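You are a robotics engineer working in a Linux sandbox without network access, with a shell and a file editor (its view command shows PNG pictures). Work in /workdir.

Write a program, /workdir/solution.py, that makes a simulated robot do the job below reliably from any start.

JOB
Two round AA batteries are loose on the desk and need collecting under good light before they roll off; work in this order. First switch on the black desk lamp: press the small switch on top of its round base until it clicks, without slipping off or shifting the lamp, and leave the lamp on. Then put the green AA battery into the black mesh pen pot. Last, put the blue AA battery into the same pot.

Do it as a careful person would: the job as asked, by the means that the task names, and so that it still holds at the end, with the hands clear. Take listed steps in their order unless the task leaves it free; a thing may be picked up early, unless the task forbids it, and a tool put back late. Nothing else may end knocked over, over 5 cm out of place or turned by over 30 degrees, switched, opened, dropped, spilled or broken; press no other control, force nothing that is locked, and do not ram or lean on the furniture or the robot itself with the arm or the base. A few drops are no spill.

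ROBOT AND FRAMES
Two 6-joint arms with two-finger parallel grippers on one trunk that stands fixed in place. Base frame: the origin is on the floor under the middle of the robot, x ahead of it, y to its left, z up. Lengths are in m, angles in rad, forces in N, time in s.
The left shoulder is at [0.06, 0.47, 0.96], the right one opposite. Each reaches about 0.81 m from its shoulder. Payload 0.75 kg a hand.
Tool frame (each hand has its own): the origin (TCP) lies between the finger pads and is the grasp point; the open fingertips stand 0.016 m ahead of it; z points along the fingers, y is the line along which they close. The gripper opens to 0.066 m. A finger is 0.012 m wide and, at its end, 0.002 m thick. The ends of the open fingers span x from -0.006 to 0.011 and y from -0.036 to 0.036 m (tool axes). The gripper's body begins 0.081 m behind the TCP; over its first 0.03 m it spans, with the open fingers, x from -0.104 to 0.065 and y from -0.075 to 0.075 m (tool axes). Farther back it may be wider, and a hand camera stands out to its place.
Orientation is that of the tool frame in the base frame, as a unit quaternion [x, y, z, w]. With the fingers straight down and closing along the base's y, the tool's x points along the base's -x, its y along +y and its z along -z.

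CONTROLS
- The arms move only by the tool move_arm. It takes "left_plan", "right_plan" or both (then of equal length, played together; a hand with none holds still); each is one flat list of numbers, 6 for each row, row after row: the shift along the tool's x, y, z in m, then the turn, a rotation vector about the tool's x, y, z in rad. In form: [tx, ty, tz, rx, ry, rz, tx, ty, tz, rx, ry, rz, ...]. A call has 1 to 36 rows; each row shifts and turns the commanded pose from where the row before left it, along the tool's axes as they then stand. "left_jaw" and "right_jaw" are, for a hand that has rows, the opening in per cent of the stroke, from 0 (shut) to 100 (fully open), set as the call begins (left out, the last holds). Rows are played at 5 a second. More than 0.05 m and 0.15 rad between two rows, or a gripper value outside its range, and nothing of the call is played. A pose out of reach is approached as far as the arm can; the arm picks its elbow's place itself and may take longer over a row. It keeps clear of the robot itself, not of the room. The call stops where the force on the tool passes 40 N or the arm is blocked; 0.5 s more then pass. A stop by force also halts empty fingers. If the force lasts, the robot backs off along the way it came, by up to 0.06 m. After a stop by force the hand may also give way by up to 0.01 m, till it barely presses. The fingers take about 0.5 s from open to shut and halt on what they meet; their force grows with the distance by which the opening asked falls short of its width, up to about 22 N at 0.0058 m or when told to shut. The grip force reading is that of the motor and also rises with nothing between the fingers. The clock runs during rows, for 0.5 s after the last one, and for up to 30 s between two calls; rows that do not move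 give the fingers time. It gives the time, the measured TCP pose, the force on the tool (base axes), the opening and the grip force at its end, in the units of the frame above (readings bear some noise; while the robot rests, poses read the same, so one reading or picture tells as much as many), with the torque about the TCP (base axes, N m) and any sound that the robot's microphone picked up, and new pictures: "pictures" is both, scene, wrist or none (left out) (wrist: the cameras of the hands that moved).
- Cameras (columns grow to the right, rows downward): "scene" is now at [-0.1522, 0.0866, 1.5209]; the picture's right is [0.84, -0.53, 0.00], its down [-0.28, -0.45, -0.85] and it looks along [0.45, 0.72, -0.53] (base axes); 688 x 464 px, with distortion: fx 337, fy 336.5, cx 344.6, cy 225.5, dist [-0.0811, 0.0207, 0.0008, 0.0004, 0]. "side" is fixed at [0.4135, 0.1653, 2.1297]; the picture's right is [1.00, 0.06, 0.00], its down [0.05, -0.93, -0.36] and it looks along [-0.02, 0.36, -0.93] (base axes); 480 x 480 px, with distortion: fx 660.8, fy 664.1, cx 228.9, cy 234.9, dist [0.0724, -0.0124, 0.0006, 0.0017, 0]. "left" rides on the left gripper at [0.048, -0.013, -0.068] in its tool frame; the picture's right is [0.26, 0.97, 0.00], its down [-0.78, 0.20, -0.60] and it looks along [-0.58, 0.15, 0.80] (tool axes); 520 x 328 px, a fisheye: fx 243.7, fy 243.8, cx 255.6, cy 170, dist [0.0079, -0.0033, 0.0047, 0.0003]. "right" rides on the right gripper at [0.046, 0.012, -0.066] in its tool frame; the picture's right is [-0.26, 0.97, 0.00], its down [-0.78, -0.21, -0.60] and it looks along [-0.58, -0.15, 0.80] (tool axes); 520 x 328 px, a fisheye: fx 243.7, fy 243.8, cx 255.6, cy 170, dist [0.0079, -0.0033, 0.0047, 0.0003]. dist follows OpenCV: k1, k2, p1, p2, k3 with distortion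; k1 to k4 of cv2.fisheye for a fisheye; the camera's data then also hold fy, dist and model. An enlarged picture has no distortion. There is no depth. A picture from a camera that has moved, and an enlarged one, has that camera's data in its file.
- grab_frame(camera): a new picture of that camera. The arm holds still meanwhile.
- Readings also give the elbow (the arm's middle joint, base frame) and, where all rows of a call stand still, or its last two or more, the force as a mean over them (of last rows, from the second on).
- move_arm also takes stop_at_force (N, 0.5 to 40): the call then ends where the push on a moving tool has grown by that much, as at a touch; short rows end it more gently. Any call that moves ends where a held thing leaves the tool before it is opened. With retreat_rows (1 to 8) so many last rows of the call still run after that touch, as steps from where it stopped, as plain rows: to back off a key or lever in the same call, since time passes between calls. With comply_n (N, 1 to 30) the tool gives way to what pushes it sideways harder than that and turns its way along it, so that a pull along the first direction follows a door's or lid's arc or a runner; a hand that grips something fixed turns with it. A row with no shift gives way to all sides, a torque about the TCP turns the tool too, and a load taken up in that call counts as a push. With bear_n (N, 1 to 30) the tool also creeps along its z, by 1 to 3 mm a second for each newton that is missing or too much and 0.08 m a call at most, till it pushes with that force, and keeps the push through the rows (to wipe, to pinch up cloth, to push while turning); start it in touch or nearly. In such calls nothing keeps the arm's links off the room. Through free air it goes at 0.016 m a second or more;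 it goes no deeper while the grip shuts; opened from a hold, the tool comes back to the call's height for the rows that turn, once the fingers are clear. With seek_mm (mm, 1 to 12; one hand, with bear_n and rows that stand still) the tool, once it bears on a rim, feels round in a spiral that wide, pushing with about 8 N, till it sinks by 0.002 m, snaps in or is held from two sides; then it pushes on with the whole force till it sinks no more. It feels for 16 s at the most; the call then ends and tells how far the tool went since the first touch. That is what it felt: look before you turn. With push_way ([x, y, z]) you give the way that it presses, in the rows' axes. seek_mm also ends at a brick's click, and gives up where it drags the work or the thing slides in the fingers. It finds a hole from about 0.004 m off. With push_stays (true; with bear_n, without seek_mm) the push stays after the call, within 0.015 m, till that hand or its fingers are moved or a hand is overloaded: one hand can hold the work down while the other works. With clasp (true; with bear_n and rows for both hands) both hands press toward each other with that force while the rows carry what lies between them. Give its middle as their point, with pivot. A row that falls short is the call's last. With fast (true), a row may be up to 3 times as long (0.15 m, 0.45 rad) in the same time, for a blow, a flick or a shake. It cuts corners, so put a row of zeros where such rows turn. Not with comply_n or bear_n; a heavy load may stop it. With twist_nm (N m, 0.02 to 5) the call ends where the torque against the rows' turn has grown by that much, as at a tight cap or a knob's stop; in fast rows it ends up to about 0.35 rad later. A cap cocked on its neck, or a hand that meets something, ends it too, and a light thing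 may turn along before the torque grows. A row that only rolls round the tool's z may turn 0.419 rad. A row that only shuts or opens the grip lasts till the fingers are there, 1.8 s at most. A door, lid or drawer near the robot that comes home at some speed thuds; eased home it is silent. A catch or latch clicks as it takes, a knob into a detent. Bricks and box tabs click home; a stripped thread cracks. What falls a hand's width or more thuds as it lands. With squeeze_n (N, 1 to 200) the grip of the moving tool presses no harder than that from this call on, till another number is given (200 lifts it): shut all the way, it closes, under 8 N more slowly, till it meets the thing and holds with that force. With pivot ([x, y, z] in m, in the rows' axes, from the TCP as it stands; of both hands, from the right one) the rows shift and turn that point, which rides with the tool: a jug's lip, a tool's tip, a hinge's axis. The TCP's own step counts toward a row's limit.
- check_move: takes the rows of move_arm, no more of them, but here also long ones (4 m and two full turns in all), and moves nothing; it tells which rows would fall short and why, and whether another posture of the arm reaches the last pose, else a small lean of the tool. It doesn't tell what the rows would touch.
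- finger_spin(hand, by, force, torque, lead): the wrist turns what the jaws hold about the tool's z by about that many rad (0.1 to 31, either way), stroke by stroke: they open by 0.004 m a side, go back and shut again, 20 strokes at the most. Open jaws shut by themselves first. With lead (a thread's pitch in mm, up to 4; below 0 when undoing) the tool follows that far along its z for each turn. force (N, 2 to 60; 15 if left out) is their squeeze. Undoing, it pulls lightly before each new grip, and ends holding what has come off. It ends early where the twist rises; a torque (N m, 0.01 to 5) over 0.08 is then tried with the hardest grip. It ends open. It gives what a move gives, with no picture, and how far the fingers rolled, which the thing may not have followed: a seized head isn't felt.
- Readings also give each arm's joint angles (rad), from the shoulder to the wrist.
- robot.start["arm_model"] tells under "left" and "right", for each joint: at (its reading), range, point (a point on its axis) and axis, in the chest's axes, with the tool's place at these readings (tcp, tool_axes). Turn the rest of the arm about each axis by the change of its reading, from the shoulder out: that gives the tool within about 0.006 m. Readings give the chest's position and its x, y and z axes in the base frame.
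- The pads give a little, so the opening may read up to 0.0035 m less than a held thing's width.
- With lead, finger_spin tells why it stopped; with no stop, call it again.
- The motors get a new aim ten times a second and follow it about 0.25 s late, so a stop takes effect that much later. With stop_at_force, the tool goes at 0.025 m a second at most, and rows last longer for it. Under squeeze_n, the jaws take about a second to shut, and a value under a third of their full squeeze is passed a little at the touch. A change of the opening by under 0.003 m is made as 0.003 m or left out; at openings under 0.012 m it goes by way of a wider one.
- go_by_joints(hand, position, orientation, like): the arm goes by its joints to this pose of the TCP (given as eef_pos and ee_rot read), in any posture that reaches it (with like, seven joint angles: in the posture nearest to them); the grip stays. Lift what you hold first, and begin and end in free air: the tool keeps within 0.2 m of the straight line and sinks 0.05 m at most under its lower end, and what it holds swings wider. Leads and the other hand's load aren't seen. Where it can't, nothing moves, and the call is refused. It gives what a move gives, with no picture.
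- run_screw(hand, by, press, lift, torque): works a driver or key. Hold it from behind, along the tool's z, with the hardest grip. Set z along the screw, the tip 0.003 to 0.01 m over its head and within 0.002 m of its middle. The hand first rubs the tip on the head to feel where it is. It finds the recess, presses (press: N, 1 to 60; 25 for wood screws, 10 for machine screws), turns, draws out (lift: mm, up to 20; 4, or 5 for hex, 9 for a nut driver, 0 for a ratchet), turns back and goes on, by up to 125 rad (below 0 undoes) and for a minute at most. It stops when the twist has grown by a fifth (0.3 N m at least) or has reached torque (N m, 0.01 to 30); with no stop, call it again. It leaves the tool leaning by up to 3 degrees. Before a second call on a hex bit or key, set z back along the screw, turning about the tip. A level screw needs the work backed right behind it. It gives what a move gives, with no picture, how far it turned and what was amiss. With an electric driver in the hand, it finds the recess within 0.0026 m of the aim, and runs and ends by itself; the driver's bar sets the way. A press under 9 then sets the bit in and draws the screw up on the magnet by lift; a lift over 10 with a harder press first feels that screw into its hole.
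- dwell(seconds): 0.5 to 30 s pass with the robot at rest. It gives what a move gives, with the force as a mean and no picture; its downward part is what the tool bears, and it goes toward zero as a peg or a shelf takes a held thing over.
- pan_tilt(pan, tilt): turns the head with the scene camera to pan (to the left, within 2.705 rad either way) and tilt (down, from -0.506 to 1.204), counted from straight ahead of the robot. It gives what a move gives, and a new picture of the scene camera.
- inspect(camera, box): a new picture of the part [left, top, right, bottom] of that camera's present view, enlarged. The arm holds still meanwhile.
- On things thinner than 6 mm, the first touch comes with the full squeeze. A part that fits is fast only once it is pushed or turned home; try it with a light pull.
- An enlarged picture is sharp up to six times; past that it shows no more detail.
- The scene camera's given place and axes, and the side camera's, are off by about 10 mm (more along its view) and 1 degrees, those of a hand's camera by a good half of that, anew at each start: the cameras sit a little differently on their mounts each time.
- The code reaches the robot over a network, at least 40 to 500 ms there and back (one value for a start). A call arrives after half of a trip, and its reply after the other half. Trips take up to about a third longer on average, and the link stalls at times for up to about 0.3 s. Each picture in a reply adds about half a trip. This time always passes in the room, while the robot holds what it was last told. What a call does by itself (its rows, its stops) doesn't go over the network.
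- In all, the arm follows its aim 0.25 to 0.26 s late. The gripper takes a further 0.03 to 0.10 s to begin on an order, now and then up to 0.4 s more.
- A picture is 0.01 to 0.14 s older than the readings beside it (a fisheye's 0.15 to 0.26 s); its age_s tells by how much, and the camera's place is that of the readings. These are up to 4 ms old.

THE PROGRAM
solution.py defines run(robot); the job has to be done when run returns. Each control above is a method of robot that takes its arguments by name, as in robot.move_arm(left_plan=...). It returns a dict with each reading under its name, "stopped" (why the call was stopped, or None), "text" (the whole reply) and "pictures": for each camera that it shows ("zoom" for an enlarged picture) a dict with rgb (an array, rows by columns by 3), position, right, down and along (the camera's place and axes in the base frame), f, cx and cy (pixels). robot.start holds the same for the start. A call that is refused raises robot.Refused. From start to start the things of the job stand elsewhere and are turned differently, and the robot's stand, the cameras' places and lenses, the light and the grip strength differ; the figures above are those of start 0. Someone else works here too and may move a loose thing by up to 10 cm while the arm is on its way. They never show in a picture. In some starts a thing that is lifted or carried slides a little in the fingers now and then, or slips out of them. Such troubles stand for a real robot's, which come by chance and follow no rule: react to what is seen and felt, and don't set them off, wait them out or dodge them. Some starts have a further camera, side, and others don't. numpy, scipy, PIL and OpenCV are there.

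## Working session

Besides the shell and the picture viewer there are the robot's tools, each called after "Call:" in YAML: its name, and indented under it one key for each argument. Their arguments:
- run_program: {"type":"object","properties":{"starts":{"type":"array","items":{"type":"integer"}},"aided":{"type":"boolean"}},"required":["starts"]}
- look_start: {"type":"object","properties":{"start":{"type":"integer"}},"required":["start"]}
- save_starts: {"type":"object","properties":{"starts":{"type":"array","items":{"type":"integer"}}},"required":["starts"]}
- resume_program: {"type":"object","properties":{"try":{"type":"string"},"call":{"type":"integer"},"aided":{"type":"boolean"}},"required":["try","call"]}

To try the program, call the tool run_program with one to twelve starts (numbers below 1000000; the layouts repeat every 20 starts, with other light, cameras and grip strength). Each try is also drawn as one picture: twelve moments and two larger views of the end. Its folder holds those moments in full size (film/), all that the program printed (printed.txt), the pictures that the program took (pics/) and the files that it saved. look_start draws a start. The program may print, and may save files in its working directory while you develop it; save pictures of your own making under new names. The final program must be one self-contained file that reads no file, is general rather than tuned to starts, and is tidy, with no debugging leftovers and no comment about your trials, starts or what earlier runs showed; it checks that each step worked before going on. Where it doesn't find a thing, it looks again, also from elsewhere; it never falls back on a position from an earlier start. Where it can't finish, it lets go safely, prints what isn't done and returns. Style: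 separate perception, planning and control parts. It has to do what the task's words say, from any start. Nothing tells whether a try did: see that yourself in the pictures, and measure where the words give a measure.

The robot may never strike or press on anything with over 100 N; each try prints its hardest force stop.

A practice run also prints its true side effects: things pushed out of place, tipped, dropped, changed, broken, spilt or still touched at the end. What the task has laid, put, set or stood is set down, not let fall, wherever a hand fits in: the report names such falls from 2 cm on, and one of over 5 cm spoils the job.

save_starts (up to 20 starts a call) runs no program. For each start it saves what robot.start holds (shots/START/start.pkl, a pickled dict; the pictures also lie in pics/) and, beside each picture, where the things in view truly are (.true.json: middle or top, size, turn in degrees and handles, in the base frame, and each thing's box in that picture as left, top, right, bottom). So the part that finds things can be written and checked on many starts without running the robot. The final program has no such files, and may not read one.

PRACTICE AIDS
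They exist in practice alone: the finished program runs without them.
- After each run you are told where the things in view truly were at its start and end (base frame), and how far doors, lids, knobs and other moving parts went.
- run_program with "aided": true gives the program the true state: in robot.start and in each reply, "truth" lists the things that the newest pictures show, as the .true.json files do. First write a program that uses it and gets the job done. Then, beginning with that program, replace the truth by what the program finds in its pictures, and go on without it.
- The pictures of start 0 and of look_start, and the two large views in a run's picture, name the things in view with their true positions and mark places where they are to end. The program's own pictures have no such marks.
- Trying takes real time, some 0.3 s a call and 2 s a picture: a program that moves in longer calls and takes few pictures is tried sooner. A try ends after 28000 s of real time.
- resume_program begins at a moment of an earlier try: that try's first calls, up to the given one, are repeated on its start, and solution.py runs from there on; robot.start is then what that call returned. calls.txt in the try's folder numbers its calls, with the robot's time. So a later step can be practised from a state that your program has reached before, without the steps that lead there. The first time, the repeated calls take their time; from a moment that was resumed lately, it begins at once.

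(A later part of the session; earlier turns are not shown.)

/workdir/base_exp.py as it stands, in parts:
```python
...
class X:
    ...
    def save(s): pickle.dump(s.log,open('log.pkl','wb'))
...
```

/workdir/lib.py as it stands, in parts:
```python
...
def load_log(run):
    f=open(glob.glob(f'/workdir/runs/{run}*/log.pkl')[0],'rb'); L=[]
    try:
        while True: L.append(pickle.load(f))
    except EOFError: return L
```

```bash
cd /workdir && cut -c1-220 runs/016_start72/debug.txt
```

```text
      slide 1 [ 0.2  0.  -3.2] bias [  0.   0. -11.   0.   7.   0.] [-11.8, 22.3, -15.3] 
      slide 2 [ 1.9 -1.   0. ] bias [-3. -9.  3.  0.  3. -1.] [9.7, -23.6, 11.2] 
      slide 4 [ 0.1  0.4 -2.7] bias [ 0. -4.  0.  0. -1.  0.] [-9.4, -11.9, -7.6] 
      slide 5 [-0.9 -1.7 -0.7] bias [-1. -0. -6.  2.  2.  1.] [6.2, 11.7, 4.1] 
foot 1.85
head 5 [ 0.0026 -0.0033  0.0065] [-0.2475 -0.1593 -0.5789]
foot 1.52
lamp 0.93 0.88 1.61 0.61
    warmth -0.027
  pot [0.51   0.0345 0.76  ] 0.47 0.42
    in pot green 0
    in pot blue 0
    green [-3.9  1.2 -0. ] misfit 0.3
    shine [295. 108.]
    blue [-1.3 -0.1 -0. ] misfit 0.3
    shine [ 95. 251.]
SURVEY 21 Lamp(foot=array([ 0.4183, -0.1488,  0.7599]), yaw=np.float64(0.017453292519943295)) [0.51   0.0345 0.76  ] {'green': Cell(middle=array([0.4209, 0.1251, 0.7671]), axis=array([-0.6744,  0.7384,  0.    ])), 'blue'
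APPROACH the lamp's switch right [0.52 0.52 2.13 2.47 0.44 1.79] 0.0 0.04
      travel 23 [-0.4 -1.8 -3.5] bias [ 0. -4. -1. -2.  3.  9.]
      grip 0.066 [-8.2, -3.6, 4.7]
      grip 0.0 [-6.8, -1.0, 3.1]
    mount [ 0.042   0.0083 -0.0575] 0.57
      grip 0.0 [-4.5, -1.6, 3.8]
  GLANCE 29
  pot [0.51   0.0346 0.76  ] 0.48 0.43
    green [-3.5  1.3 -0. ] misfit 0.3
    shine [301. 107.]
    blue [-1.3  0.3 -0. ] misfit 0.3
    shine [ 92. 248.]
    button [ 15.9 -15.8   1.9] 0.91
      offsets [ 1.   0.3  0.7 -2.5  2.1 -0. ] tcp moved [-13.   10.3  -2.5]
      slide 34 [ 0.7 -0.8 -0.5] bias [ 1. -4.  0.  5.  7.  1.] [-8.8, -6.8, 6.2] 
    button [ 0.9  1.5 -4.5] 0.89
      offsets [ 1.1 -0.3  0.9 -2.8  1.7  0.4] tcp moved [-0.7 -0.3  3.2]
      slide 36 [ 1.   0.6 -0.4] bias [ 1. -6.  3.  4.  6.  4.] [-8.5, -3.7, 7.1] 
    button [ 0.5 -0.8  1.6] 0.67
      offsets [ 1.2 -0.2  0.9 -3.   1.5  0.2] tcp moved [-0.6  0.3 -1.1]
      slide 38 [0.  1.2 0.9] bias [ 1. -6.  3.  4.  6.  4.] [-6.5, -2.7, 7.6] 
      push 1.5 [ 0.4573 -0.1841  0.7958] [-1.1, -0.4, 7.5]  [0.0004]
Trouble: the right arm was stopped: stopped in row 2 (right hand): the force on the tool passed its limit at 40 N (the readings are from after the stop); the commanded pose is now the measured one
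      slide 41 [ 3.  -1.4  8.1] bias [  2.   4.   0. -16.   5.  11.] [8.8, 4.9, -9.6] 
      slide 42 [-1.5  0.6  2.6] bias [  3.   9.  -4. -13.  -2.   9.] [9.5, 5.7, -8.9] 
      travel 44 [-6.  -2.3  0.1] bias [ 46.  18.  -8. -29.  -3.   9.]
foot 1.66
lamp 0.95 0.87 1.64 0.68
    warmth 0.215
  pot [0.5123 0.0345 0.7601] 0.47 0.4
    in pot green 0
    in pot blue 0
    green [-3.8  0.9 -0. ] misfit 0.3
    shine [298. 108.]
    blue [-1.4 -0.1  0. ] misfit 0.3
    shine [ 91. 282.]
SURVEY 53 Lamp(foot=array([ 0.4176, -0.1493,  0.7599]), yaw=np.float64(0.026179938779914945)) [0.5123 0.0345 0.7601] {'green': Cell(middle=array([0.4207, 0.1248, 0.7672]), axis=array([-0.6891,  0.7247,  0.    ])), 'blue'
APPROACH the green battery left [-0.76  0.62  1.68 -0.03  0.53  0.08] 0.042 0.097
      travel 54 [-1.9  0.  -4.8] bias [ 3. -5. -1. -6.  0.  3.]
      grip 0.066 [2.6, -0.3, 5.8]
      grip 0.0 [-2.5, 3.4, 2.8]
    mount [ 0.0517 -0.008  -0.0739] 0.86
      grip 0.0416 [2.3, -3.7, 6.0]
  GLANCE 60
  pot [0.51   0.0344 0.76  ] 0.45 0.44
    green [-4.1  1.4 -0. ] misfit 0.3
    shine [297. 103.]
    blue [-1.3 -0.   0. ] misfit 0.3
    shine [ 94. 280.]
    green [  5.1   6.6 -14.7] misfit 0.4
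    shine [128. 259.]
      offsets [-0.3 -1.  -0.4 -1.3  0.6  0.1] tcp moved [-2.7 -5.2  9.7]
    turn -4.0
      slide 65 [-1.2  0.3 -1.5] bias [ 4. -5. -8. -5.  4.  4.] [-11.9, 10.7, 3.3] 
    green [ 3.2 -1.3  1.9] misfit 0.3
    shine [103. 242.]
      offsets [-0.6 -0.9 -0.1 -0.8  0.7 -0.2] tcp moved [-2.7  0.5 -2.4]
    turn -0.0
      slide 67 [ 1.6 -0.   0.6] bias [  3.  -6.  -8. -10.   4.   7.] [-6.2, 5.2, 4.9] 
    green [ 0.9 -1.2 -0. ] misfit 0.3
    shine [106. 198.]
      offsets [-0.6 -0.9 -0.1 -0.8  0.9 -0.1] tcp moved [-0.5  0.9 -0.4]
    turn 0.0
      slide 69 [ 0.8 -0.2 -0. ] bias [  3.  -7.  -6. -10.   3.   6.] [2.9, -2.7, 5.1] 
      slide 70 [ 0.  -0.3  0.7] bias [  3.  -7.  -6. -10.   3.   6.] [2.9, -2.1, 7.9] 
      slide 71 [ 0.1 -0.3  2.6] bias [  3.  -7.  -6. -10.   3.   6.] [-2.2, 0.5, 12.3] 
      eased [ 0.1 -0.3  3.5] [-0.5, -0.7, 0.0]
      grip 0.0128 [0.4, -1.3, -0.1]
      slide 74 [-1.7 -1.  -1.8] bias [  3. -11.  -5.   5.   0.  -8.] [-1.1, 1.5, -10.9] 
      slide 75 [ 0.3  2.7 -0.1] bias [ 1. -9. -7.  2. -2. -2.] [6.6, -4.6, -6.6] 
    held 0.3
    load 0.0128 Cell(middle=array([0.0122, 0.    , 0.0087]), axis=array([ 0.9155, -0.    , -0.4024]))
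APPROACH the pen pot left [-0.6   0.71  1.44 -1.32  0.57  1.71] 0.02 0.033
      travel 77 [-2.2 -0.2 -6.7] bias [  4.  -5.  -3. -10.   2.   3.]
  GLANCE 78
  pot [0.5098 0.0343 0.76  ] 0.45 0.4
    blue [-1.6  0.2  0. ] misfit 0.3
    shine [ 88. 284.]
    rim [-13.8   0.8  15.5] 0.45
    held 0.4
    load 0.0128 Cell(middle=array([0.0119, 0.    , 0.0095]), axis=array([ 0.899,  0.   , -0.438]))
      offsets [-0.7 -0.1  0.1 -0.6 -2.3 -0.3] tcp moved [  7.9   4.5 -11.2]
      slide 82 [ 0.3  1.3 -1.1] bias [  3.  -5.  -5. -14.   2.   6.] [-16.1, 11.3, 3.2] 
    rim [ 0.3 -2.2 -1.2] 0.5
    held 0.5
    load 0.0128 Cell(middle=array([0.0108, 0.    , 0.0115]), axis=array([ 0.9094,  0.    , -0.416 ]))
      offsets [-0.6 -0.3  0.2 -0.4 -2.2 -0.5] tcp moved [0.1 1.2 0.7]
      slide 84 [ 1.2 -0.9  1.8] bias [  2.  -5.  -5.  -1.   2. -10.] [3.9, -1.0, 5.3] 
    rim [-0.7 -4.7 -1.6] 0.64
      offsets [-0.3 -0.5  0.4 -0.4 -2.3 -0.9] tcp moved [1.6 2.5 0.9]
      slide 86 [-1.1 -0.5 -1.1] bias [ 3. -5. -5.  1.  4. -9.] [-0.6, 0.5, 4.1] 
    gap {'pot': array([0.008, 0.04 ])} lean 55.0 low [0.096 0.074]
      grip 0.02 [-1.8, 2.4, 4.0]
      slide 88 [-0.4  0.4 -2.7] bias [ 3. -8. -6. -2.  5. -3.] [1.8, -1.9, -8.1] 
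      slide 89 [-0.3 -0.1 -0.7] bias [ 4. -9. -7. -1.  7. -5.] [16.2, -10.6, -5.7] 
    in pot green 123
      travel 91 [ 0.3 -2.4 -2.9] bias [ 30.  -0. -10.  -8.   1.  19.]
foot 1.66
lamp 0.95 0.87 1.64 0.68
    warmth 0.216
  pot [0.5127 0.0341 0.7601] 0.48 0.41
    in pot green 601
    in pot blue 0
    blue [-1.2 -0.  -0. ] misfit 0.3
    shine [ 94. 280.]
SURVEY 98 Lamp(foot=array([ 0.4176, -0.1492,  0.7599]), yaw=np.float64(0.026179938779914945)) [0.5127 0.0341 0.7601] {'blue': Cell(middle=array([ 0.299 , -0.1629,  0.7672]), axis=array([ 0.5333, -0.8459, -0.    ]))} True
APPROACH the blue battery right [ 1.06  0.49  1.92 -0.32  0.78 -0.85] 0.042 0.074
      travel 99 [ 3.9 -0.1  6.9] bias [ 9. 14.  3.  1. -2. -5.]
      grip 0.0416 [-2.3, -6.1, 1.6]
  GLANCE 101
  pot [0.5127 0.0343 0.76  ] 0.48 0.4
    blue [-0.9 -0.4 -0. ] misfit 0.3
    shine [ 86. 280.]
    blue [-9.4 -6.8 -5.9] misfit 0.2
    shine [249. 102.]
      offsets [ 1.2 -0.5  0.5 -4.   0.5  0.3] tcp moved [5.2 4.1 4.5]
    turn -1.0
      slide 105 [-0.5 -0.  -0.4] bias [ 5. 14.  1.  5.  0. -9.] [-0.8, -1.2, 3.7] 
    blue [ 0.2 -0.9 -2.5] misfit 0.2
    shine [242.  72.]
      offsets [ 1.4 -0.7  0.4 -4.1  0.7  0.1] tcp moved [-0.4  1.   1.6]
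    turn 1.0
      slide 107 [ 0.4 -0.7  0.7] bias [  5.  15.   3.   6.  -6. -11.] [0.2, 2.9, 6.5] 
    blue [ 0.3 -0.2 -1.1] misfit 0.1
    shine [263.  80.]
      offsets [ 1.4 -0.8  0.4 -4.1  0.7  0.1] tcp moved [-0.3  0.3  0.6]
    turn -0.0
      slide 109 [0.3 0.4 0.1] bias [ 5. 14.  7.  2. -9. -6.] [-0.1, 1.4, 6.6] 
      slide 110 [0.2 0.2 2.3] bias [ 5. 14.  7.  2. -9. -6.] [-0.2, 2.1, 11.9] 
      slide 111 [0.3 0.2 4.4] bias [ 5. 14.  7.  2. -9. -6.] [-0.8, 1.7, 16.4] 
      eased [0.2 0.3 5.6] [-0.9, -0.5, 0.3]
      grip 0.0128 [-1.2, 1.2, -0.1]
      slide 114 [0.1 0.7 0.4] bias [  5.  14.   7.   0.  -8. -11.] [0.1, -0.3, -9.1] 
      slide 115 [ 1.4 -0.3  0.1] bias [  8.  13.   8.   3.  -8. -10.] [1.9, 1.7, -8.6] 
    held 1.7
    load 0.0128 Cell(middle=array([ 0.0139, -0.    ,  0.0101]), axis=array([ 0.9853,  0.    , -0.1708]))
APPROACH the pen pot right [ 0.99  0.87  1.13 -1.1   0.61  1.45] 0.02 0.024
      travel 117 [ 4.2 -3.7  8.1] bias [ 4. 12.  5. -9. -6.  1.]
  GLANCE 118
  pot [0.5128 0.0319 0.76  ] 0.26 0.28
  pot [0.4585 0.0373 0.76  ] 0.21 0.16
  pot [0.438  0.0257 0.76  ] 0.2 0.14
    rim [ 35.6   6.3 -10.5] 0.46
    held 1.6
    load 0.0128 Cell(middle=array([ 0.0148, -0.    ,  0.0078]), axis=array([ 0.9731,  0.    , -0.2306]))
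      offsets [ 2.9 -1.9  1.2 -2.2  2.4 -0.1] tcp moved [-13.8   0.4   2.2]
      slide 123 [ 2.8 -0.3  3. ] bias [  7.  11.  13. -18. -12.  13.] [-11.0, -13.4, 2.1] 
    rim [-13.2   1.4   6.9] 0.32
    held 2.2
    load 0.0128 Cell(middle=array([ 0.0182, -0.    ,  0.0043]), axis=array([ 0.9753,  0.    , -0.2208]))
      offsets [ 1.7 -0.9  0.8 -3.3  0.6  0.6] tcp moved [10.3 -2.6 -5.2]
      slide 125 [ 1.2 -1.8  0.9] bias [ 10.  16.   9. -12.  -7.   7.] [0.9, 0.3, 4.0] 
    rim [ 8.4  0.8 -1.3] 0.29
      offsets [ 2.1 -1.2  1.2 -2.9  1.1  0.4] tcp moved [-3.9  0.3 -0.3]
      slide 127 [-1.8  1.6  1.3] bias [ 8. 20.  3. -6. -4.  4.] [-9.6, -12.2, 4.1] 
    gap {'pot': array([0.008, 0.038])} lean 55.0 low [0.1   0.071]
      grip 0.02 [-11.5, -13.7, 4.7]
      slide 129 [ 1.4  0.2 -3.3] bias [  8.   8.  11. -13.  -8.  10.] [0.9, 1.1, -8.6] 
      slide 130 [ 0.5 -1.7  1.7] bias [  8.  11.  10. -11. -12.  11.] [10.9, 16.0, -6.5] 
    in pot blue 0
      travel 133 [-6.4 -2.9  0.9] bias [ 62.  11.  -3. -32.  -4.  28.]
foot 1.66
lamp 0.95 0.86 1.63 0.7
    warmth 0.216
  pot [0.5127 0.0339 0.7601] 0.45 0.44
    in pot green 591
    in pot blue 645
SURVEY 138 Lamp(foot=array([ 0.4176, -0.1492,  0.7599]), yaw=np.float64(0.026179938779914945)) [0.5127 0.0339 0.7601] {} True {'blue', 'green'}
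Done.
```

```bash
cd /workdir && grep -n -A22 "APPROACH the lamp" runs/016_start69/debug.txt | cut -c1-200; grep -n -A24 "APPROACH the lamp" runs/016_start100/debug.txt | cut -c1-200
```

```text
18:APPROACH the lamp's switch right [ 0.43  0.48  2.24  2.68  0.47 -1.51] 0.0 0.04
19-      travel 23 [-0.8 -1.  -2.4] bias [-2. -2. -1. -8.  5.  7.]
20-      grip 0.066 [-7.9, -5.3, 4.2]
21-      grip 0.0 [-9.1, -1.4, 4.4]
22-    mount [ 0.0477  0.0208 -0.0645] 0.82
23-      grip 0.0 [-7.7, -0.4, 3.4]
24-  GLANCE 29
25-  pot [0.4834 0.0398 0.76  ] 0.59 0.57
26-    green [-2.  -0.2 -0. ] misfit 0.4
27-    shine [ 96. 229.]
28-    blue [-2.8 -0.9 -0. ] misfit 0.3
29-    shine [ 87. 198.]
30-    button [-2.9 -3.8 -3.7] 0.93
31-      offsets [ 0.1 -0.  -0.2  0.1  0.7  0. ] tcp moved [1.8 2.5 2.9]
32-      slide 34 [ 0.4 -2.1 -2.3] bias [ 5. -5. -1.  1.  2.  7.] [-9.7, -5.7, 3.5] 
33-    button [-0.1  1.3  0.8] 0.9
34-      offsets [-0.2  0.1 -0.1 -0.2  0.9 -0.4] tcp moved [ 0.  -1.1 -0.6]
35-      slide 36 [ 0.3 -0.  -1.8] bias [ 4. -8.  2. -3.  8.  9.] [3.5, 0.3, 6.8] 
36-    button [-1.4 -0.6  2. ] 0.79
37-      offsets [-0.1  0.3 -0.4 -0.4  0.8 -0.6] tcp moved [ 0.5  0.7 -0.9]
38-      slide 38 [-0.9  0.7  0.4] bias [ 4. -8.  2. -3.  8.  9.] [3.0, 0.7, 5.8] 
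39-      push 1.5 [ 0.4598 -0.2398  0.7959] [3.4, 1.3, 2.4]  [0.0008]
40-      push 3.0 [ 0.459  -0.2404  0.7948] [3.5, 0.9, 5.9] click [0.0017]
18:APPROACH the lamp's switch left [-0.05  1.01  1.02  0.85  1.23  2.66] 0.0 0.043
19-      travel 23 [-0.2 -1.   0.4] bias [ 0.  2.  0.  7. -0.  0.]
20-      grip 0.0659 [-23.3, 4.4, 1.9]
21-      grip 0.0 [-16.4, 2.4, 3.3]
22-    mount [ 0.0486 -0.0054 -0.0652] 0.77
23-      grip 0.0 [-14.4, 1.4, 3.0]
24-  GLANCE 29
25-  pot [0.4749 0.7653 0.76  ] 0.42 0.39
26-    green [-0.6 -1.9 -0. ] misfit 0.2
27-    shine [103. 270.]
28-    blue [-0.6 -2.7 -0. ] misfit 0.3
29-    shine [ 97. 319.]
30-    button [ -3.4   1.7 -14.8] 0.87
31-      offsets [-0.4 -0.7 -0.3  1.   0.8  0. ] tcp moved [ 1.4 -1.8 11.6]
32-      slide 34 [-0.6  0.  -0.4] bias [ 1.  1.  2.  5. -5.  2.] [3.8, -1.4, 5.2] 
33-    button [-1.2  5.2 -1.9] 0.86
34-      offsets [-1.1 -0.8 -0.2  1.5  0.9  0.3] tcp moved [ 0.8 -4.8  0.8]
35-      slide 36 [-0.3 -0.6 -0.4] bias [  2.   6. -11.   3.  -2.   2.] [-23.3, 0.1, 5.3] 
36-    button [-0.7  0.5  1.4] 0.66
37-      offsets [-1.1 -0.7 -0.2  1.5  0.7  0.3] tcp moved [ 0.7 -0.6 -1.1]
38-      slide 38 [1.  0.4 1.6] bias [  2.   6. -11.   3.  -2.   2.] [-24.2, 0.0, 6.7] 
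39-      push 1.5 [0.6274 0.5817 0.7963] [-22.8, 0.7, 8.9] click [0.002]
40-      slide 41 [ 0.5  0.6 -4.4] bias [ 2. -4. -9.  1.  1.  6.] [20.7, -0.4, -9.4] 
41-      slide 42 [1.5 0.8 3.7] bias [ 0. -7.  2.  2. -6.  0.] [-2.5, 1.6, -7.8] 
42-      travel 44 [-0.4 -2.1 -1.5] bias [ 25.  -3.  -1. -10.  -4.  11.]
```

```bash
cd /workdir && sed -n 34,44p runs/016_start72/calls.txt | cut -c1-420; cat devlog.py; cat lib.py
```

```text
34 61.1 s move_arm
35 61.2 s grab_frame
36 63.0 s move_arm
37 63.1 s grab_frame
38 65.4 s move_arm
39 66.5 s move_arm
40 67.6 s move_arm
41 69.8 s move_arm
42 72.9 s move_arm
43 81.2 s move_arm
44 84.8 s move_arm


class Logged:
    def __init__(self, robot):
        import pickle
        self._robot, self._file, self._pickle = robot, open("log.pkl", "wb"), pickle
        self.start, self.Refused, self.truth, self.count = robot.start, robot.Refused, {}, 0
        self._note("start", {}, robot.start)

    def _note(self, name, kwargs, reply):
        slim = dict(reply)
        slim["pictures"] = {c: {k: v for k, v in p.items() if k != "rgb"} for c, p in reply.get("pictures", {}).items()}
        if "truth" in slim:
            slim["truth"] = [t for t in slim["truth"] if not t["name"].endswith(" key")]
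            self.last_truth = slim["truth"]
        self._pickle.dump((name, kwargs, slim), self._file)
        self._file.flush()

    def __getattr__(self, name):
        def call(**kwargs):
            reply = getattr(self._robot, name)(**kwargs)
            self.count += 1
            self.last = reply
            self._note(name, kwargs, reply)
            return reply
        return call


_run = run


def run(robot):
    np.set_printoptions(precision=4, suppress=True, linewidth=200)
    import contextlib, io
    with open("debug.txt", "w", buffering=1) as f, contextlib.redirect_stdout(f):
        _run(Logged(robot))
    print("".join(l for l in open("debug.txt") if l.startswith(("Not done", "Trouble", "Done"))), end="")
import glob,pickle,json,time
for f in sorted(glob.glob('/workdir/src/*.py')): exec(compile(open(f).read(),f,'exec'))
np.set_printoptions(precision=4,suppress=True,linewidth=200)
SH={'left':np.array([0.06,0.47,0.96]),'right':np.array([0.06,-0.47,0.96])}
def truth_scene(things):
    sc=Scene(); n=0
    for t in things:
        c=np.array(t['centre'],float)
        if t['name']=='desk lamp':
            yaw=np.radians(t['yaw']); sc.lamp=Lamp(np.r_[(c+about(2,yaw)@[0,0.102,0])[:2],DESK_Z],yaw)
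        if t['name']=='pen pot': sc.pot=c-[0,0,0.049]
        if t['name']=='rechargeable cell': sc.cells[f'c{n}']=Cell(c,heading(np.radians(t['yaw']))); n+=1
    return sc
def start_scene(s):
    return truth_scene(json.load(open(f'/workdir/shots/{s}/pics/000_side.true.json'))['things'])
def load_log(run):
    f=open(glob.glob(f'/workdir/runs/{run}*/log.pkl')[0],'rb'); L=[]
    try:
        while True: L.append(pickle.load(f))
    except EOFError: return L
```

```bash
cd /workdir && cat src/30_plan.py
```

```text
# ------------------------------------------------------------------ planning

UPPER_ARM, ELBOW_OFFSET, FOREARM, HAND_LENGTH = 0.30585, 0.196, 0.3, 0.1997
TOOL_ON_WRIST = np.array([[0.0, 0, 1], [0, 1, 0], [-1, 0, 0]])
JOINT_LOW = np.array([-2.9, -1.7, 0.78, -2.85, 0.24, -2.9])
JOINT_HIGH = np.array([2.9, 1.19, 2.8, 2.85, 2.1, 2.9])
JOINT_STIFFNESS = np.array([150.0, 265, 227, 20, 37, 10])
FOLDED = np.array([0.0, -0.65, 1.5, 0.0, 1.95, 0.0])
POINTING_DOWN = np.diag([-1.0, 1, -1])

# The gripper's body and its cameras as balls (x, y, z, radius) in the tool frame.
HAND_BALLS = np.array(
    [[x, y, -0.094, 0.021] for x in (-0.012, 0.012) for y in (-0.058, -0.03, 0, 0.03, 0.058)]
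    + [[0.054, y, -0.078, 0.019] for y in (-0.013, 0.013)]
    + [[-0.088, 0, -0.118, 0.034], [-0.05, 0, -0.125, 0.03]]
    + [[0, 0, z, 0.036] for z in (-0.125, -0.15, -0.175, -0.2)])
FOREARM_RADII = np.array([0.05, 0.045, 0.036, 0.028, 0.028, 0.028, 0.03, 0.032, 0.034, 0.034])


def arm_frames(shoulder, joints):
    """Elbow, wrist, TCP and tool axes for joint angles (..., 6)."""
    waist, lift, bend, roll, pitch, twist = np.moveaxis(joints, -1, 0)
    upper = about(2, waist) @ about(1, lift + ELBOW_OFFSET)
    fore = about(2, waist) @ about(1, lift + bend - np.pi / 2)
    elbow = shoulder + UPPER_ARM * upper[..., 2]
    wrist = elbow + FOREARM * fore[..., 0]
    axes = fore @ about(0, roll) @ about(1, pitch) @ about(0, twist) @ TOOL_ON_WRIST
    return elbow, wrist, wrist + HAND_LENGTH * axes[..., 2], axes


def joints_for(shoulder, tcp, axes):
    """Joint angles for tool poses. The elbow stays up and the wrist bent to one side."""
    wrist = tcp - HAND_LENGTH * axes[..., 2] - shoulder
    span = np.linalg.norm(wrist, axis=-1)
    rise = np.arcsin(wrist[..., 2] / span)
    upper, fore = (np.arccos(np.clip((a * a + span * span - b * b) / (2 * a * span), -1, 1))
                   for a, b in ((UPPER_ARM, FOREARM), (FOREARM, UPPER_ARM)))
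    waist, lift, slope = bearing(wrist), np.pi / 2 - rise - upper - ELBOW_OFFSET, fore - rise
    m = np.swapaxes(about(2, waist) @ about(1, slope), -1, -2) @ axes @ TOOL_ON_WRIST.T
    return np.stack([waist, lift, slope - lift + np.pi / 2, np.arctan2(m[..., 1, 0], -m[..., 2, 0]),
                     np.arccos(np.clip(m[..., 0, 0], -1, 1)), np.arctan2(m[..., 0, 1], m[..., 0, 2])], -1)


def joint_room(joints):
    """How far the joints are from their limits; a straight wrist counts as one."""
    return np.minimum(joints - JOINT_LOW, JOINT_HIGH - joints).min(-1)


def point_slopes(shoulder, joints, point):
    """How a point of the tool moves with each joint: an array (6, 3)."""
    _, _, tcp, axes = arm_frames(shoulder, joints + 1e-5 * np.vstack([np.zeros(6), np.eye(6)]))
    places = tcp + axes @ point
    return (places[1:] - places[0]) / 1e-5


def tool_axes(azimuth, pitch, sideways=0.0):
    """Fingers down, with the hand camera looking toward azimuth; pitch leans them that way."""
    return about(2, azimuth) @ about(1, -pitch) @ about(0, sideways) @ POINTING_DOWN


def finger_balls(opening):
    """Points along the fingers' edges and balls within them."""
    depth = np.arange(0, 0.073, 0.008)
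    z, thickness = TIP_Z - depth, TIP_THICKNESS + OUTER_SLOPE[1] * depth
    xs = TIP_X[0] + INNER_SLOPE[0] * depth, TIP_X[1] + OUTER_SLOPE[0] * depth
    half = [np.column_stack([x, opening / 2 + thickness, z, 0 * z]) for x in xs]
    half.append(np.column_stack([np.mean(xs, 0), opening / 2 + thickness / 2, z, thickness / 2]))
    half = np.concatenate(half)
    return np.concatenate([half, half * [1, -1, 1, 1]])


def rod_gap(points, start, end, radius):
    span = end - start
    share = np.clip((points - start) @ span / (span @ span), 0, 1)
    return np.linalg.norm(points - start - share[..., None] * span, axis=-1) - radius


def box_gap(*beyond):
    """Distance to a solid, from how far the points lie beyond it in each direction."""
    beyond = np.array(beyond)
    return np.linalg.norm(np.maximum(beyond, 0), axis=0) + np.minimum(beyond.max(0), 0)


def shade_gap(points, mouth, top):
    height = (points - mouth) @ unit(top - mouth)
    radius = np.linalg.norm(np.cross(points - mouth, unit(top - mouth)), axis=-1)
    return box_gap(0.85 * (radius - np.interp(height, *SHADE_PROFILE)), -height, height - SHADE_PROFILE[0][-1])


def gaps(scene, points):
    """Distances from points to each known obstacle, by name."""
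    z = points[..., 2]
    found = {"desk": z - DESK_Z,
             "deck": box_gap(*np.moveaxis(np.abs(points - DECK_MIDDLE) - DECK_HALF, -1, 0))}
    if scene.lamp is not None:
        foot = scene.lamp.foot
        found["foot"] = box_gap(level_distance(points, foot) - BASE_RADIUS, z - foot[2] - BUTTON[2])
        found["stem"] = np.min([rod_gap(points, *scene.lamp.place([a, b]), r) for a, b, r in LAMP_RODS], 0)
        found["shade"] = shade_gap(points, *scene.lamp.place([SHADE_MOUTH, SHADE_TOP]))
    if scene.pot is not None:
        wall = np.abs(level_distance(points, scene.pot) - POT_RADIUS + POT_RIM / 2) - POT_RIM / 2
        found["pot"] = box_gap(wall, z - scene.pot[2] - POT_HEIGHT)
    for colour, cell in scene.cells.items():
        found[colour] = rod_gap(points, *cell.points(2), CELL_RADIUS)
    return found


def clearances(scene, shoulder, joints, opening, held=None):
    """For each obstacle: the least gap of the fingers (with their load) and of the rest of the arm."""
    elbow, wrist, tcp, axes = arm_frames(shoulder, joints)
    front = finger_balls(opening)
    if held is not None:
        front = np.concatenate([front, np.insert(held.points(), 3, CELL_RADIUS, axis=1)])
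    balls = np.concatenate([front, HAND_BALLS])
    share = np.linspace(0, 1, len(FOREARM_RADII))[:, None]
    points = np.concatenate([tcp[..., None, :] + balls[:, :3] @ np.swapaxes(axes, -1, -2),
                             elbow[..., None, :] + share * (wrist - elbow)[..., None, :]], -2)
    radii = np.concatenate([balls[:, 3], FOREARM_RADII])
    return {name: ((gap - radii)[..., :len(front)].min(-1), (gap - radii)[..., len(front):].min(-1))
            for name, gap in gaps(scene, points).items()}


def clearance(scene, shoulder, joints, opening, held=None, touch=()):
    """The least gap of all; the fingers may touch the obstacles named in touch."""
    return np.min([body if name in touch else np.minimum(fingers, body) for name, (fingers, body)
                   in clearances(scene, shoulder, joints, opening, held).items()], 0)


@dataclass
class Approach:
    """A working pose of one arm. The hand comes by way of standoff and hover, both steps from that pose."""
    side: str
    tcp: np.ndarray
    axes: np.ndarray
    hover: np.ndarray
    standoff: np.ndarray
    opening: float
    merit: float


def best_approach(scene, side, shoulder, tcp, axes, hover, standoff, opening, liking, enough, **contact):
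    """Of many poses, the one with the best sum of liking and clearance (counted up to enough)."""
    way = tcp[:, None] + np.stack([0 * hover, hover / 2, hover, (hover + standoff) / 2, standoff], 1)
    joints = joints_for(shoulder, way, axes[:, None])
    room = joint_room(joints).min(1)
    usable = np.flatnonzero((room > 0) & (np.ptp(joints, axis=1).max(1) < 0.9))
    if not len(usable):
        return None
    liking = liking - 0.012 * sum(np.einsum("nij,ij->n", axes, tried) > 2.8 for tried in scene.tried)
    gap = clearance(scene, shoulder, joints[usable], opening, **contact)
    merit = (np.minimum(gap.min(1), enough) + 0.3 * np.minimum(gap[:, -1], 0.06)
             + 0.03 * np.minimum(room[usable], 0.15) + liking[usable] - (gap.min(1) < 0.002))
    best = usable[merit.argmax()]
    if gap[merit.argmax()].min() < 0.002:
        return None
    return Approach(side, tcp[best], axes[best], hover[best], standoff[best], opening, merit.max())


def best_of(approaches):
    return max(filter(None, approaches), key=lambda approach: approach.merit, default=None)


def retreat_places(shoulder, tcp):
    """A way from above the desk back over the robot's own deck: up a little, then inward."""
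    lifted = tcp + 0.03 * UP
    aside = tcp[1] - shoulder[1]
    ahead = max(0.16, np.sqrt(max(0.21 ** 2 - aside ** 2, 0)))
    return [lifted, np.array([min(tcp[0], shoulder[0] + ahead), tcp[1], max(lifted[2], 1.12)])]


def leading_point(axes):
    """The point of the shut fingertips that meets a level top first, in the tool frame."""
    down = np.clip(-axes[..., 2, :] / 0.3, -1, 1)
    return [np.mean(TIP_X), 0, TIP_Z] + down * [np.ptp(TIP_X) / 2, TIP_THICKNESS, 0]


def plan_press(scene, shoulders):
    """Shut fingers on the button, the hand leaning so that the arm passes between stem and shade."""
    azimuth, lean, roll = map(np.radians, grid(range(0, 360, 5), range(20, 56, 5), range(-120, 121, 20)))
    axes = tool_axes(azimuth, lean) @ about(2, roll)
    tcp = scene.lamp.button - np.einsum("nij,nj->ni", axes, leading_point(axes))
    hover, standoff = 0.027 * UP - 0.008 * axes[..., 0], 0.06 * UP - 0.075 * heading(azimuth)
    sight = unit(axes @ SIGHT_LINE)
    liking = -0.004 * lean - 0.03 * np.maximum(np.abs(np.arccos(-sight[:, 2]) - np.radians(48)) - 0.2, 0)
    return best_of(best_approach(scene, side, shoulder, tcp, axes, hover, standoff, 0.0, liking, 0.035,
                                 touch=("desk", "foot")) for side, shoulder in shoulders.items())


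def grasp_place(cell, axes, opening):
    """TCP for holding a cell off its middle, long end toward the camera, fingertips at the desk."""
    along = cell.axis * np.sign(axes[..., 0] @ cell.axis)[..., None]
    tcp = cell.middle - GRIP_OFFSET * along - axes @ [np.mean(TIP_X), 0, TIP_Z]
    lowest = tcp[..., 2] + (axes[..., 2, :] @ finger_balls(opening)[:, :3].T).min(-1)
    desk = cell.middle[2] - CELL_RADIUS
    return tcp + axes[..., 2] * ((desk + TIP_GAP - lowest) / axes[..., 2, 2])[..., None]


def plan_grasp(scene, side, shoulder, cell):
    """A grip across the cell; leaning toward its long end makes that end hang low in the pot."""
    end, pitch, sideways = grid([0, np.pi], np.radians(np.arange(-24, 43, 6)), np.radians(np.arange(-20, 21, 5)))
    axes = tool_axes(bearing(cell.axis) + end, pitch, sideways)
    standoff = 0.125 * axes[..., 2] / axes[:, 2:, 2] + 0.02 * axes[..., 0]
    liking = -0.006 * np.abs(pitch + np.radians(18)) - 0.025 * np.abs(sideways)
    return best_of(best_approach(scene, side, shoulder, grasp_place(cell, axes, opening), axes,
                                 0.4 * standoff * UP, standoff, opening, liking + 0.45 * opening, 0.025, touch=("desk",))
                   for opening in (0.042, 0.033, 0.026))


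def plan_release(scene, side, shoulder, held, keep_axes=None):
    """The cell as deep in the pot as the fingers fit."""
    facing = bearing(scene.pot - shoulder) + np.radians([-30, -15, 0, 15, 30])
    choices = tool_axes(*grid(facing, np.radians(np.arange(10, 56, 7.5)))) if keep_axes is None else keep_axes[None]
    choice, ahead, depth = grid(np.arange(len(choices)), np.arange(-0.008, 0.025, 0.004), np.arange(-0.016, 0.041, 0.008))
    axes = choices[choice]
    tips = scene.pot + (POT_HEIGHT - depth)[:, None] * UP - ahead[:, None] * unit(axes[..., 0] * [1, 1, 0])
    tcp = tips - axes @ [np.mean(TIP_X), 0, TIP_Z]
    load = tcp[:, None] + held.points() @ np.swapaxes(axes, -1, -2)
    lowest = load[..., 2].min(1) - scene.pot[2] - POT_HEIGHT
    inside = level_distance(load, scene.pot).max(1) < POT_RADIUS - POT_RIM - CELL_RADIUS - 0.004
    hover = (0.015 - lowest)[:, None] * UP
    standoff = scene.pot + POT_HEIGHT * UP - axes @ (HAND_CAMERA + [-0.045, 0, 0.17]) - tcp
    standoff[:, 2] = np.maximum(standoff[:, 2], hover[:, 2] + 0.025)
    return best_approach(scene, side, shoulder, tcp[inside], axes[inside], hover[inside], standoff[inside],
                         RELEASE_OPENING, -0.18 * lowest[inside], 0.009, held=held)


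def plan_pick(scene, shoulders, colour):
    """The best grasp, if possible by an arm that can also get the cell into the pot."""
    cell, others = scene.cells[colour], scene.without(colour)
    grasps = list(filter(None, (plan_grasp(others, side, shoulder, cell) for side, shoulder in shoulders.items())))
    for grasp in grasps:
        release = plan_release(others, grasp.side, shoulders[grasp.side], cell.in_tool(grasp.tcp, grasp.axes))
        grasp.merit += -1 if release is None else release.merit
    return best_of(grasps)


def plan_set_down(scene, side, shoulder, held):
    """The cell lying level on the free desk between the pot and the robot."""
    distance, aside, azimuth = grid([0.12, 0.15, 0.18], np.linspace(-0.6, 0.6, 7), np.radians(np.arange(0, 360, 20)))
    places = scene.pot + distance[:, None] * heading(bearing(-scene.pot) + aside)
    axes = tool_axes(azimuth, -np.arctan(held.axis[2] / held.axis[0]))
    tcp = places + CELL_RADIUS * UP - axes @ held.middle
    tcp[:, 2] = np.maximum(tcp[:, 2], DESK_Z - (axes[:, 2] @ finger_balls(RELEASE_OPENING)[:, :3].T).min(1))
    liking = np.minimum(gaps(scene, places)["deck"], 0.12) - 0.1 * distance
    up = np.broadcast_to(UP, tcp.shape)
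    return best_approach(scene, side, shoulder, tcp, axes, 0.05 * up, 0.125 * up, RELEASE_OPENING, liking, 0.04,
                         held=held, touch=("desk",))


def plan_lookout(scene, side, shoulder, place):
    """The hand's camera looking down on a place from well above."""
    axes = tool_axes(*map(np.radians, grid(range(0, 360, 20), range(-20, 31, 10))))
    tcp = place - axes @ (HAND_CAMERA + [-0.1, 0, 0.32])
    return best_approach(scene, side, shoulder, tcp, axes, 0 * tcp, 0 * tcp, FULL_OPENING, 0.3 * tcp[:, 2], 0.08)


def subdivide(shoulder, start, end, shift, angle):
    """Joint angles from start (left out) to end, the tool moving by at most shift and angle between them."""
    _, _, tcp, axes = arm_frames(shoulder, np.linspace(start, end, 9))
    turns = Rotation.from_matrix(np.swapaxes(axes[:-1], 1, 2) @ axes[1:]).magnitude()
    count = max(8 * np.linalg.norm(np.diff(tcp, axis=0), axis=1).max() / shift, 8 * turns.max() / angle,
                np.abs(end - start).max() / (1.5 * angle))
    return np.linspace(start, end, int(count) + 2)[1:]


def path_cost(scene, shoulder, start, end, opening, held):
    """Cost and least gap of straight moves in joint space; nearness to things costs much."""
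    start, end = np.broadcast_arrays(start, end)
    joints = start[:, None] + np.linspace(0, 1, 17)[1:-1, None] * (end - start)[:, None]
    each = clearances(scene, shoulder, joints, opening, held)
    gap = np.min(list(each.values()), (0, 1))
    low = np.maximum(POT_HEIGHT + 0.02 - each["desk"][0], 0)
    length = np.linalg.norm((end - start) * [0.5, 0.4, 0.3, 0.1, 0.15, 0.06], axis=-1)
    worry = (np.maximum(0.07 - gap, 0) / 0.01) ** 2 + 2 * (low / 0.02) ** 2
    return length * (1 + worry.mean(1)), gap.min(1)


def plan_path(scene, shoulder, start, goal, opening, held=None):
    """Corners of a path in joint space that stays clear of everything known."""
    needed = min(0.025, 0.7 * clearance(scene, shoulder, np.array([start, goal]), opening, held).min())
    random = np.random.default_rng(0)

    def cost(a, b):
        value, gap = path_cost(scene, shoulder, a, b, opening, held)
        return value + 1e3 * (gap < needed)

    corners, total = [start, (2 * start + goal) / 3, (start + 2 * goal) / 3, goal], np.inf
    for spread in (1.0, 1.0, 0.6, 0.6, 0.3, 0.3, 0.15, 0.15):
        for i in (1, 2):
            tries = corners[i] + spread * random.normal(size=(40, 6)) * [0.35, 0.4, 0.4, 0.15, 0.3, 0.3]
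            tries = np.vstack([corners[i], np.clip(tries, JOINT_LOW, JOINT_HIGH)])
            corners[i] = tries[(cost(corners[i - 1], tries) + cost(tries, corners[i + 1])).argmin()]
        before, total = total, cost(np.array(corners[:-1]), np.array(corners[1:])).sum()
        if total < 1e3 and spread < 0.5 and total > 0.97 * before:
            break
    if total >= 1e3:
        raise Trouble("there is no clear way for the arm")
    return corners[1:]
```

```bash
cd /workdir && cat > t26.py <<'E'
from lib import *
import sys
L=load_log(sys.argv[1]); a,b=int(sys.argv[2]),int(sys.argv[3]); side=sys.argv[4]
for i in range(a,b+1):
    n,k,r=L[i]
    if n!='move_arm': continue
    rows=np.array(k[side+'_plan']).reshape(-1,6)
    print(i,r['clock'],'rows',len(rows),'sum',(rows.sum(0)*1000).round(1))
    print('   pos',r[side+'_eef_pos'],'F',r[side+'_force'],'T',r[side+'_ft_torque'],'J',r[side+'_joint angles'],r.get('heard'),r['stopped'])
    print('   ',[(t['name'],np.round(t['centre'],4),t.get('now')) for t in r.get('truth',[]) if 'lamp' in t['name']])
print(L[b][2]['text'][:900])
E
python3 t26.py 016_start72 36 40 right
```

```text
36 63.0 rows 5 sum [ 7.5 11.2 11.5 11.   0.1  1.2]
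   pos [0.4699, -0.1947, 0.8079] F [-8.5, -3.7, 7.1] T [-0.38, 0.13, -0.03] J [0.496, 0.494, 0.0, 2.115, 2.47, 0.387, 1.826] None None
    [('desk lamp switch', array([ 0.467, -0.177,  0.782]), -0.0), ('desk lamp', array([ 0.42 , -0.249,  0.988]), None)]
38 65.4 rows 8 sum [-1.5 11.6  7.5 -0.7  1.4  9.5]
   pos [0.4695, -0.1946, 0.796] F [-6.5, -2.7, 7.6] T [-0.34, 0.19, -0.04] J [0.496, 0.531, 0.0, 2.115, 2.524, 0.421, 1.778] None None
    [('desk lamp switch', array([ 0.467, -0.177,  0.782]), -0.0), ('desk lamp', array([ 0.42 , -0.249,  0.988]), None)]
39 66.5 rows 2 sum [ -0.6   3.4   0.3 -10.5  -1.1  -0.2]
   pos [0.4707, -0.1954, 0.7956] F [-1.1, -0.4, 7.5] T [0.15, -0.11, 0.15] J [0.497, 0.532, 0.0, 2.114, 2.55, 0.419, 1.756] None None
    [('desk lamp switch', array([ 0.467, -0.177,  0.781]), 0.0004), ('desk lamp', array([ 0.42 , -0.249,  0.988]), None)]
40 67.6 rows 2 sum [ -0.6   3.4   0.3 -10.5  -1.1  -0.2]
   pos [0.4692, -0.1925, 0.7958] F [-1.6, -0.3, 3.2] T [0.1, 0.01, -0.04] J [0.501, 0.532, 0.0, 2.112, 2.534, 0.419, 1.756] click stopped in row 2 (right hand): the force on the tool passed its limit at 40 N (the readings are from after the stop); the commanded pose is now the measured one
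    [('desk lamp switch', array([ 0.466, -0.177,  0.782]), 0.0002), ('desk lamp', array([ 0.421, -0.25 ,  0.988]), None)]
clock: 67.6
left_eef_pos: [0.2116, 0.4672, 1.2424]
left_ee_rot: [0.004, 0.986, 0.003, 0.169]
left_force: [-0.1, 1.0, 0.2]
left_ft_torque: [0.0, 0.16, -0.07]
left_grip_width: 0.066
left_grasp_force: 0.1
left_joint angles: [0.047, -0.67, 0.0, 1.517, -0.023, 1.957, 0.024]
left_elbow: [-0.0792, 0.4759, 1.2321]
right_eef_pos: [0.4692, -0.1925, 0.7958]
right_ee_rot: [0.868, -0.261, 0.19, -0.377]
right_force: [-1.6, -0.3, 3.2]
right_ft_torque: [0.1, 0.01, -0.04]
right_grip_width: 0.0
right_grasp_force: 0.0
right_joint angles: [0.501, 0.532, 0.0, 2.112, 2.534, 0.419, 1.756]
right_elbow: [0.239, -0.372, 1.1881]
right joints allow a turn about the tool's z of: [1.222, -4.712]
chest position: [-0.0, -0.0, 0.9601]
chest axes: [[1.0, 0.0, 0.0], [0.0, 1.0, -0.0001], [0.0, 0.0001, 1.0]]
head pan, tilt: [-0.265, 0.782]
heard: click
stops so far: 1, the hardest at 40 N
stopped in row 2 (right hand): the 
```

```bash
cd /workdir && ls runs/016_start72/film runs/016_start72/pics | head -70 | tr '\n' ' '; cat src/14_lamp.py | sed -n 1,84p; cat pnp.py | head -40
```

```text
runs/016_start72/film: 00_0s.png 01_22s.png 02_29s.png 03_37s.png 04_63s.png 05_88s.png 06_105s.png 07_131s.png 08_156s.png 09_172s.png 10_213s.png 11_237s.png  runs/016_start72/pics: 000_left.json 000_left.png 000_right.json 000_right.png 000_scene.json 000_scene.png 000_side.json 000_side.png 009_scene.json 009_scene.png 010_scene.json 010_scene.png 011_scene.json 011_scene.png 012_scene.json 012_scene.png 013_scene.json 013_scene.png 014_scene.json 014_scene.png 015_scene.json 015_scene.png 016_zoom.json 016_zoom.png 017_scene.json 017_scene.png 018_zoom.json 018_zoom.png 019_zoom.json 019_zoom.png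 020_scene.json 020_scene.png 021_zoom.json 021_zoom.png 022_scene.json 022_scene.png 023_zoom.json 023_zoom.png 028_right.json 028_right.png 031_right.json 031_right.png 033_scene.json 033_scene.png 034_zoom.json 034_zoom.png 035_zoom.json 035_zoom.png 036_zoom.json 036_zoom.png 037_right.json 037_right.png 039_right.json 039_right.png 042_right.json def foot_outline(foot, view):
    toward = bearing(view.origin - foot)
    return join(arc(foot, BASE_RADIUS, toward, 1.5, 20),
                arc(foot + BASE_WALL * UP, BASE_RADIUS, toward + np.pi, 1.5, 20))


def button_outline(top, view):
    toward = bearing(view.origin - top)
    return join(arc(top - BUTTON_HEIGHT * UP, BUTTON_RADIUS, toward, 1.35, 20),
                arc(top - 0.0005 * UP, BUTTON_RADIUS, toward, 1.3, 20, -1),
                arc(top, BUTTON_RADIUS, toward + np.pi, 1.3, 12, -1))


def stem_scores(view, foot, yaws):
    """How well the picture shows the lamp's stem and the top of its shade, for each yaw."""
    root, knee, mouth, top = (foot + about(2, yaws) @ part for part in (STEM_FOOT, STEM_KNEE, SHADE_MOUTH, SHADE_TOP))
    outline = join(flanks(view, root, knee, 0.007, 12), flanks(view, (mouth + 2 * top) / 3, top, 0.027, 5))
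    return contrast(view, outline, 0.007 * view.pixels_per_m(foot)).mean(-1)


def find_foot(view, places):
    """The lamp's foot: a dark disc with a stem on it. None if there is none."""
    yaws = np.radians(np.arange(0, 360, 5))
    score, foot = max(((score + stem_scores(view, foot, yaws).max(), foot)
                       for foot, score in best_places(view, foot_outline, places, 1.5, count=3)), key=lambda f: f[0])
    if DEBUG: print('foot', round(score, 2))
    return foot if score > 1.1 else None


def fit_lamp(wide, close, guess):
    """The lamp, turned as its button and its stem tell. None if the close view does not show it."""
    foot, score = fix_place(close, foot_outline, guess, 0.02, 0.005)
    yaws = np.radians(np.arange(-180, 180, 0.5))
    slack = np.column_stack(grid([-0.001, 0, 0.001], [-0.001, 0, 0.001], [0]))
    buttons = foot + about(2, yaws) @ BUTTON + slack[:, None]
    button_scores = contrast(close, button_outline(buttons, close), 1.0).mean(-1).max(0)
    scores = button_scores + stem_scores(wide, foot, yaws)
    if DEBUG: print('lamp', round(score, 2), button_scores[scores.argmax()].round(2), scores.max().round(2), scores[np.abs(wrap(yaws - yaws[scores.argmax()])) > 0.2].max().round(2))
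    return Lamp(foot, yaws[scores.argmax()]) if score > 0.5 else None


def find_button(view, guess, doubt):
    """The top of the button from close by; None if it is not within doubt of the guess."""
    button, score = fix_place(view, button_outline, guess, doubt, 0.0016, 0.7 * doubt)
    if DEBUG: print('    button', ((button - guess) * 1000).round(1), round(score, 2))
    return button if score > 0.45 else None


def is_lit(view, lamp):
    """Whether the desk under the shade has the bulb's warm light, compared with the desk on the far side."""
    patch = np.column_stack(grid(*[np.linspace(-0.07, 0.07, 15)] * 2, [0]))
    values = []
    for middle in (SHADE_MOUTH * [1, 1, 0], SHADE_MOUTH * [1, -1, 0]):
        pixels = view.project(lamp.place(middle + patch - [0.05, 0, 0]))
        column, row = pixels[view.holds(pixels)].round().astype(int).T
        red, _, blue = view.rgb[row, column].T
        values.append(np.median((red - blue) / (red + blue + 1)) if len(red) else np.nan)
    if DEBUG: print('    warmth', round(values[0] - values[1], 3))
    return bool(values[0] - values[1] > 0.06)


def rim_outline(pot, view):
    """The outer and the inner edge of the dark band round the pot's mouth."""
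    top, under = pot + POT_HEIGHT * UP, pot + (POT_HEIGHT - POT_BAND) * UP
    toward = bearing(view.origin - pot)
    near = np.arccos(np.minimum(POT_RADIUS / level_distance(view.origin, pot), 0.5))
    inner = POT_RADIUS - POT_RIM
    return join(arc(under, POT_RADIUS, toward, near, 14), arc(top, POT_RADIUS, toward + np.pi, np.pi - near, 16),
                arc(top, inner, toward, near, 14, -1), arc(under, inner, toward + np.pi, np.pi - near, 16, -1))


def pot_outline(pot, view):
    toward = bearing(view.origin - pot)
    return join(rim_outline(pot, view), flanks(view, pot, pot + POT_HEIGHT * UP, POT_RADIUS - 0.001, 10),
                arc(pot, POT_RADIUS, toward, 1.4, 16), arc(pot + POT_BAND * UP, POT_RADIUS, toward, 1.0, 8, -1))


def find_rim(view, guess, doubt):
    """The pot from just above it; None if its rim is not within doubt of the guess."""
    pot, score = fix_place(view, rim_outline, guess, doubt, 0.003, 0.7 * doubt)
    if DEBUG: print('    rim', ((pot - guess) * 1000).round(1), round(score, 2))
    return pot if score > 0.2 else None


from t19 import *
def landmarks(sc,v):
    l=sc.lamp; parts=[foot_outline(l.foot,v),foot_outline(l.foot,v),pot_outline(sc.pot,v),button_outline(l.button,v)[:,::2]]
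    for s in(1,-1): parts.append(flanks(v,*l.place([STEM_FOOT+s*STEM_SPREAD+(STEM_KNEE-STEM_FOOT)*.1,STEM_KNEE+s*STEM_SPREAD]),STEM_RADIUS,6))
    return join(*parts)
def moved_view(v,S,q,mount):
    _,_,p,A=arm_frames(S,q); w=__import__('copy').copy(v); w.origin=p+A@mount[0]; w.axes=A@mount[1]; return w
def pnp(p,S,q,mount,sc,spread=np.radians([1,1,1,3,3,3])):
    v=moved_view(View(p),S,q,mount)
    def model(d,_):
        w=moved_view(v,S,q+d,mount); o=landmarks(sc,w); o[0]-=w.origin; o=o@w.axes@v.axes.T; o[0]+=v.origin; return o
    # coarse: rotations about the wrist
    _,wr,_,A=arm_frames(S,q); r=np.radians(np.arange(-9,9.1,1)); R=np.column_stack(grid(r,r,np.radians(np.arange(-8,8.1,2))))
    o=landmarks(sc,v); o[0]-=wr; O=np.einsum('knj,mji->kmni',o,turn(R@A.T)); O[0]+=wr
    s=contrast(v,O,2.5).mean(-1); rv=R[s.argmax()]
    A2=A@turn(rv); d0=wrap(joints_for(S,wr+HAND_LENGTH*A2[:,2],A2)-q)
    d,share=fit_outlines([v],model,d0,spread,[8,6,4,3,2,2])
    return d,share,s.max(),moved_view(v,S,q+d,mount)
def mounts(d,P,side):
    r=load_dir(d)[0][2]; tcp,A=pose(r,side); c=r['pictures'][side]; o=(c['position']-tcp)@A; ax=A.T@np.column_stack([c['right'],c['down'],c['along']])
    pics={}
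    for c,p,r,i in P:
        w=r[side+'_grip_width']
        if c==side and (w>0.065 or w<0.001): pics.setdefault(0.066 if w>0.01 else 0.0,p)
    o2,ax2,sh=fit_hand_mount(pics,o,ax); return (o2,ax2),o,sh
def analyse(d,show=False):
    P=pictures(d); sc=start_scene(int(d.split('start')[1])%20); ims=[]
    for side in('right','left'):
        Q=[x for x in P if x[0]==side]
        if not Q: continue
        m,o,sh=mounts(d,P,side); print(d,side,'mount err',((m[0]-o)*1000).round(1),round(sh,2))
        for _,p,r,i in Q:
            tcp,A=pose(r,side); q=joints_for(SH[side],tcp,A); dq,share,s,w=pnp(p,SH[side],q,m,sc); _,_,t2,A2=arm_frames(SH[side],q+dq)
            print(i,q.round(1),'dq',np.degrees(dq).round(1),'tcp',((t2-tcp)*1000).round(),'rot',np.degrees(Rotation.from_matrix(A.T@A2).as_rotvec()).round(1),round(share,2),round(s,2))
            im=bright(w,1); draw(im,w,landmarks(sc,w),1); ims.append(im)
    if show: tile(ims,'t.png',4)
if __name__=='__main__':
    import sys
    for a in sys.argv[1:]: analyse(glob.glob(f'runs/{a}*')[0],True)
```

```bash
cd /workdir && ls runs/016_start72/pics | grep right.png | tr '\n' ' '; python3 -c "
from PIL import Image
import numpy as np
d='runs/016_start72/'
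ims=[Image.open(d+'pics/%s_right.png'%n).convert('RGB') for n in ('039','042')]
W=Image.new('RGB',(1400,1000))
for i,im in enumerate(ims):
    a=np.array(im.crop((170,60,380,260)).resize((630,600),Image.BICUBIC))/255.
    W.paste(Image.fromarray((255*a**0.6).astype('uint8')),(i*640,0))
f=Image.open(d+'film/04_63s.png').convert('RGB'); print(f.size); f.thumbnail((700,400)); W.paste(f,(0,600))
W.save('t.png')"
```

```text
000_right.png 028_right.png 031_right.png 037_right.png 039_right.png 042_right.png 119_right.png 121_right.png 123_right.png 133_right.png 139_right.png 141_right.png 143_right.png 149_right.png (640, 400)
```

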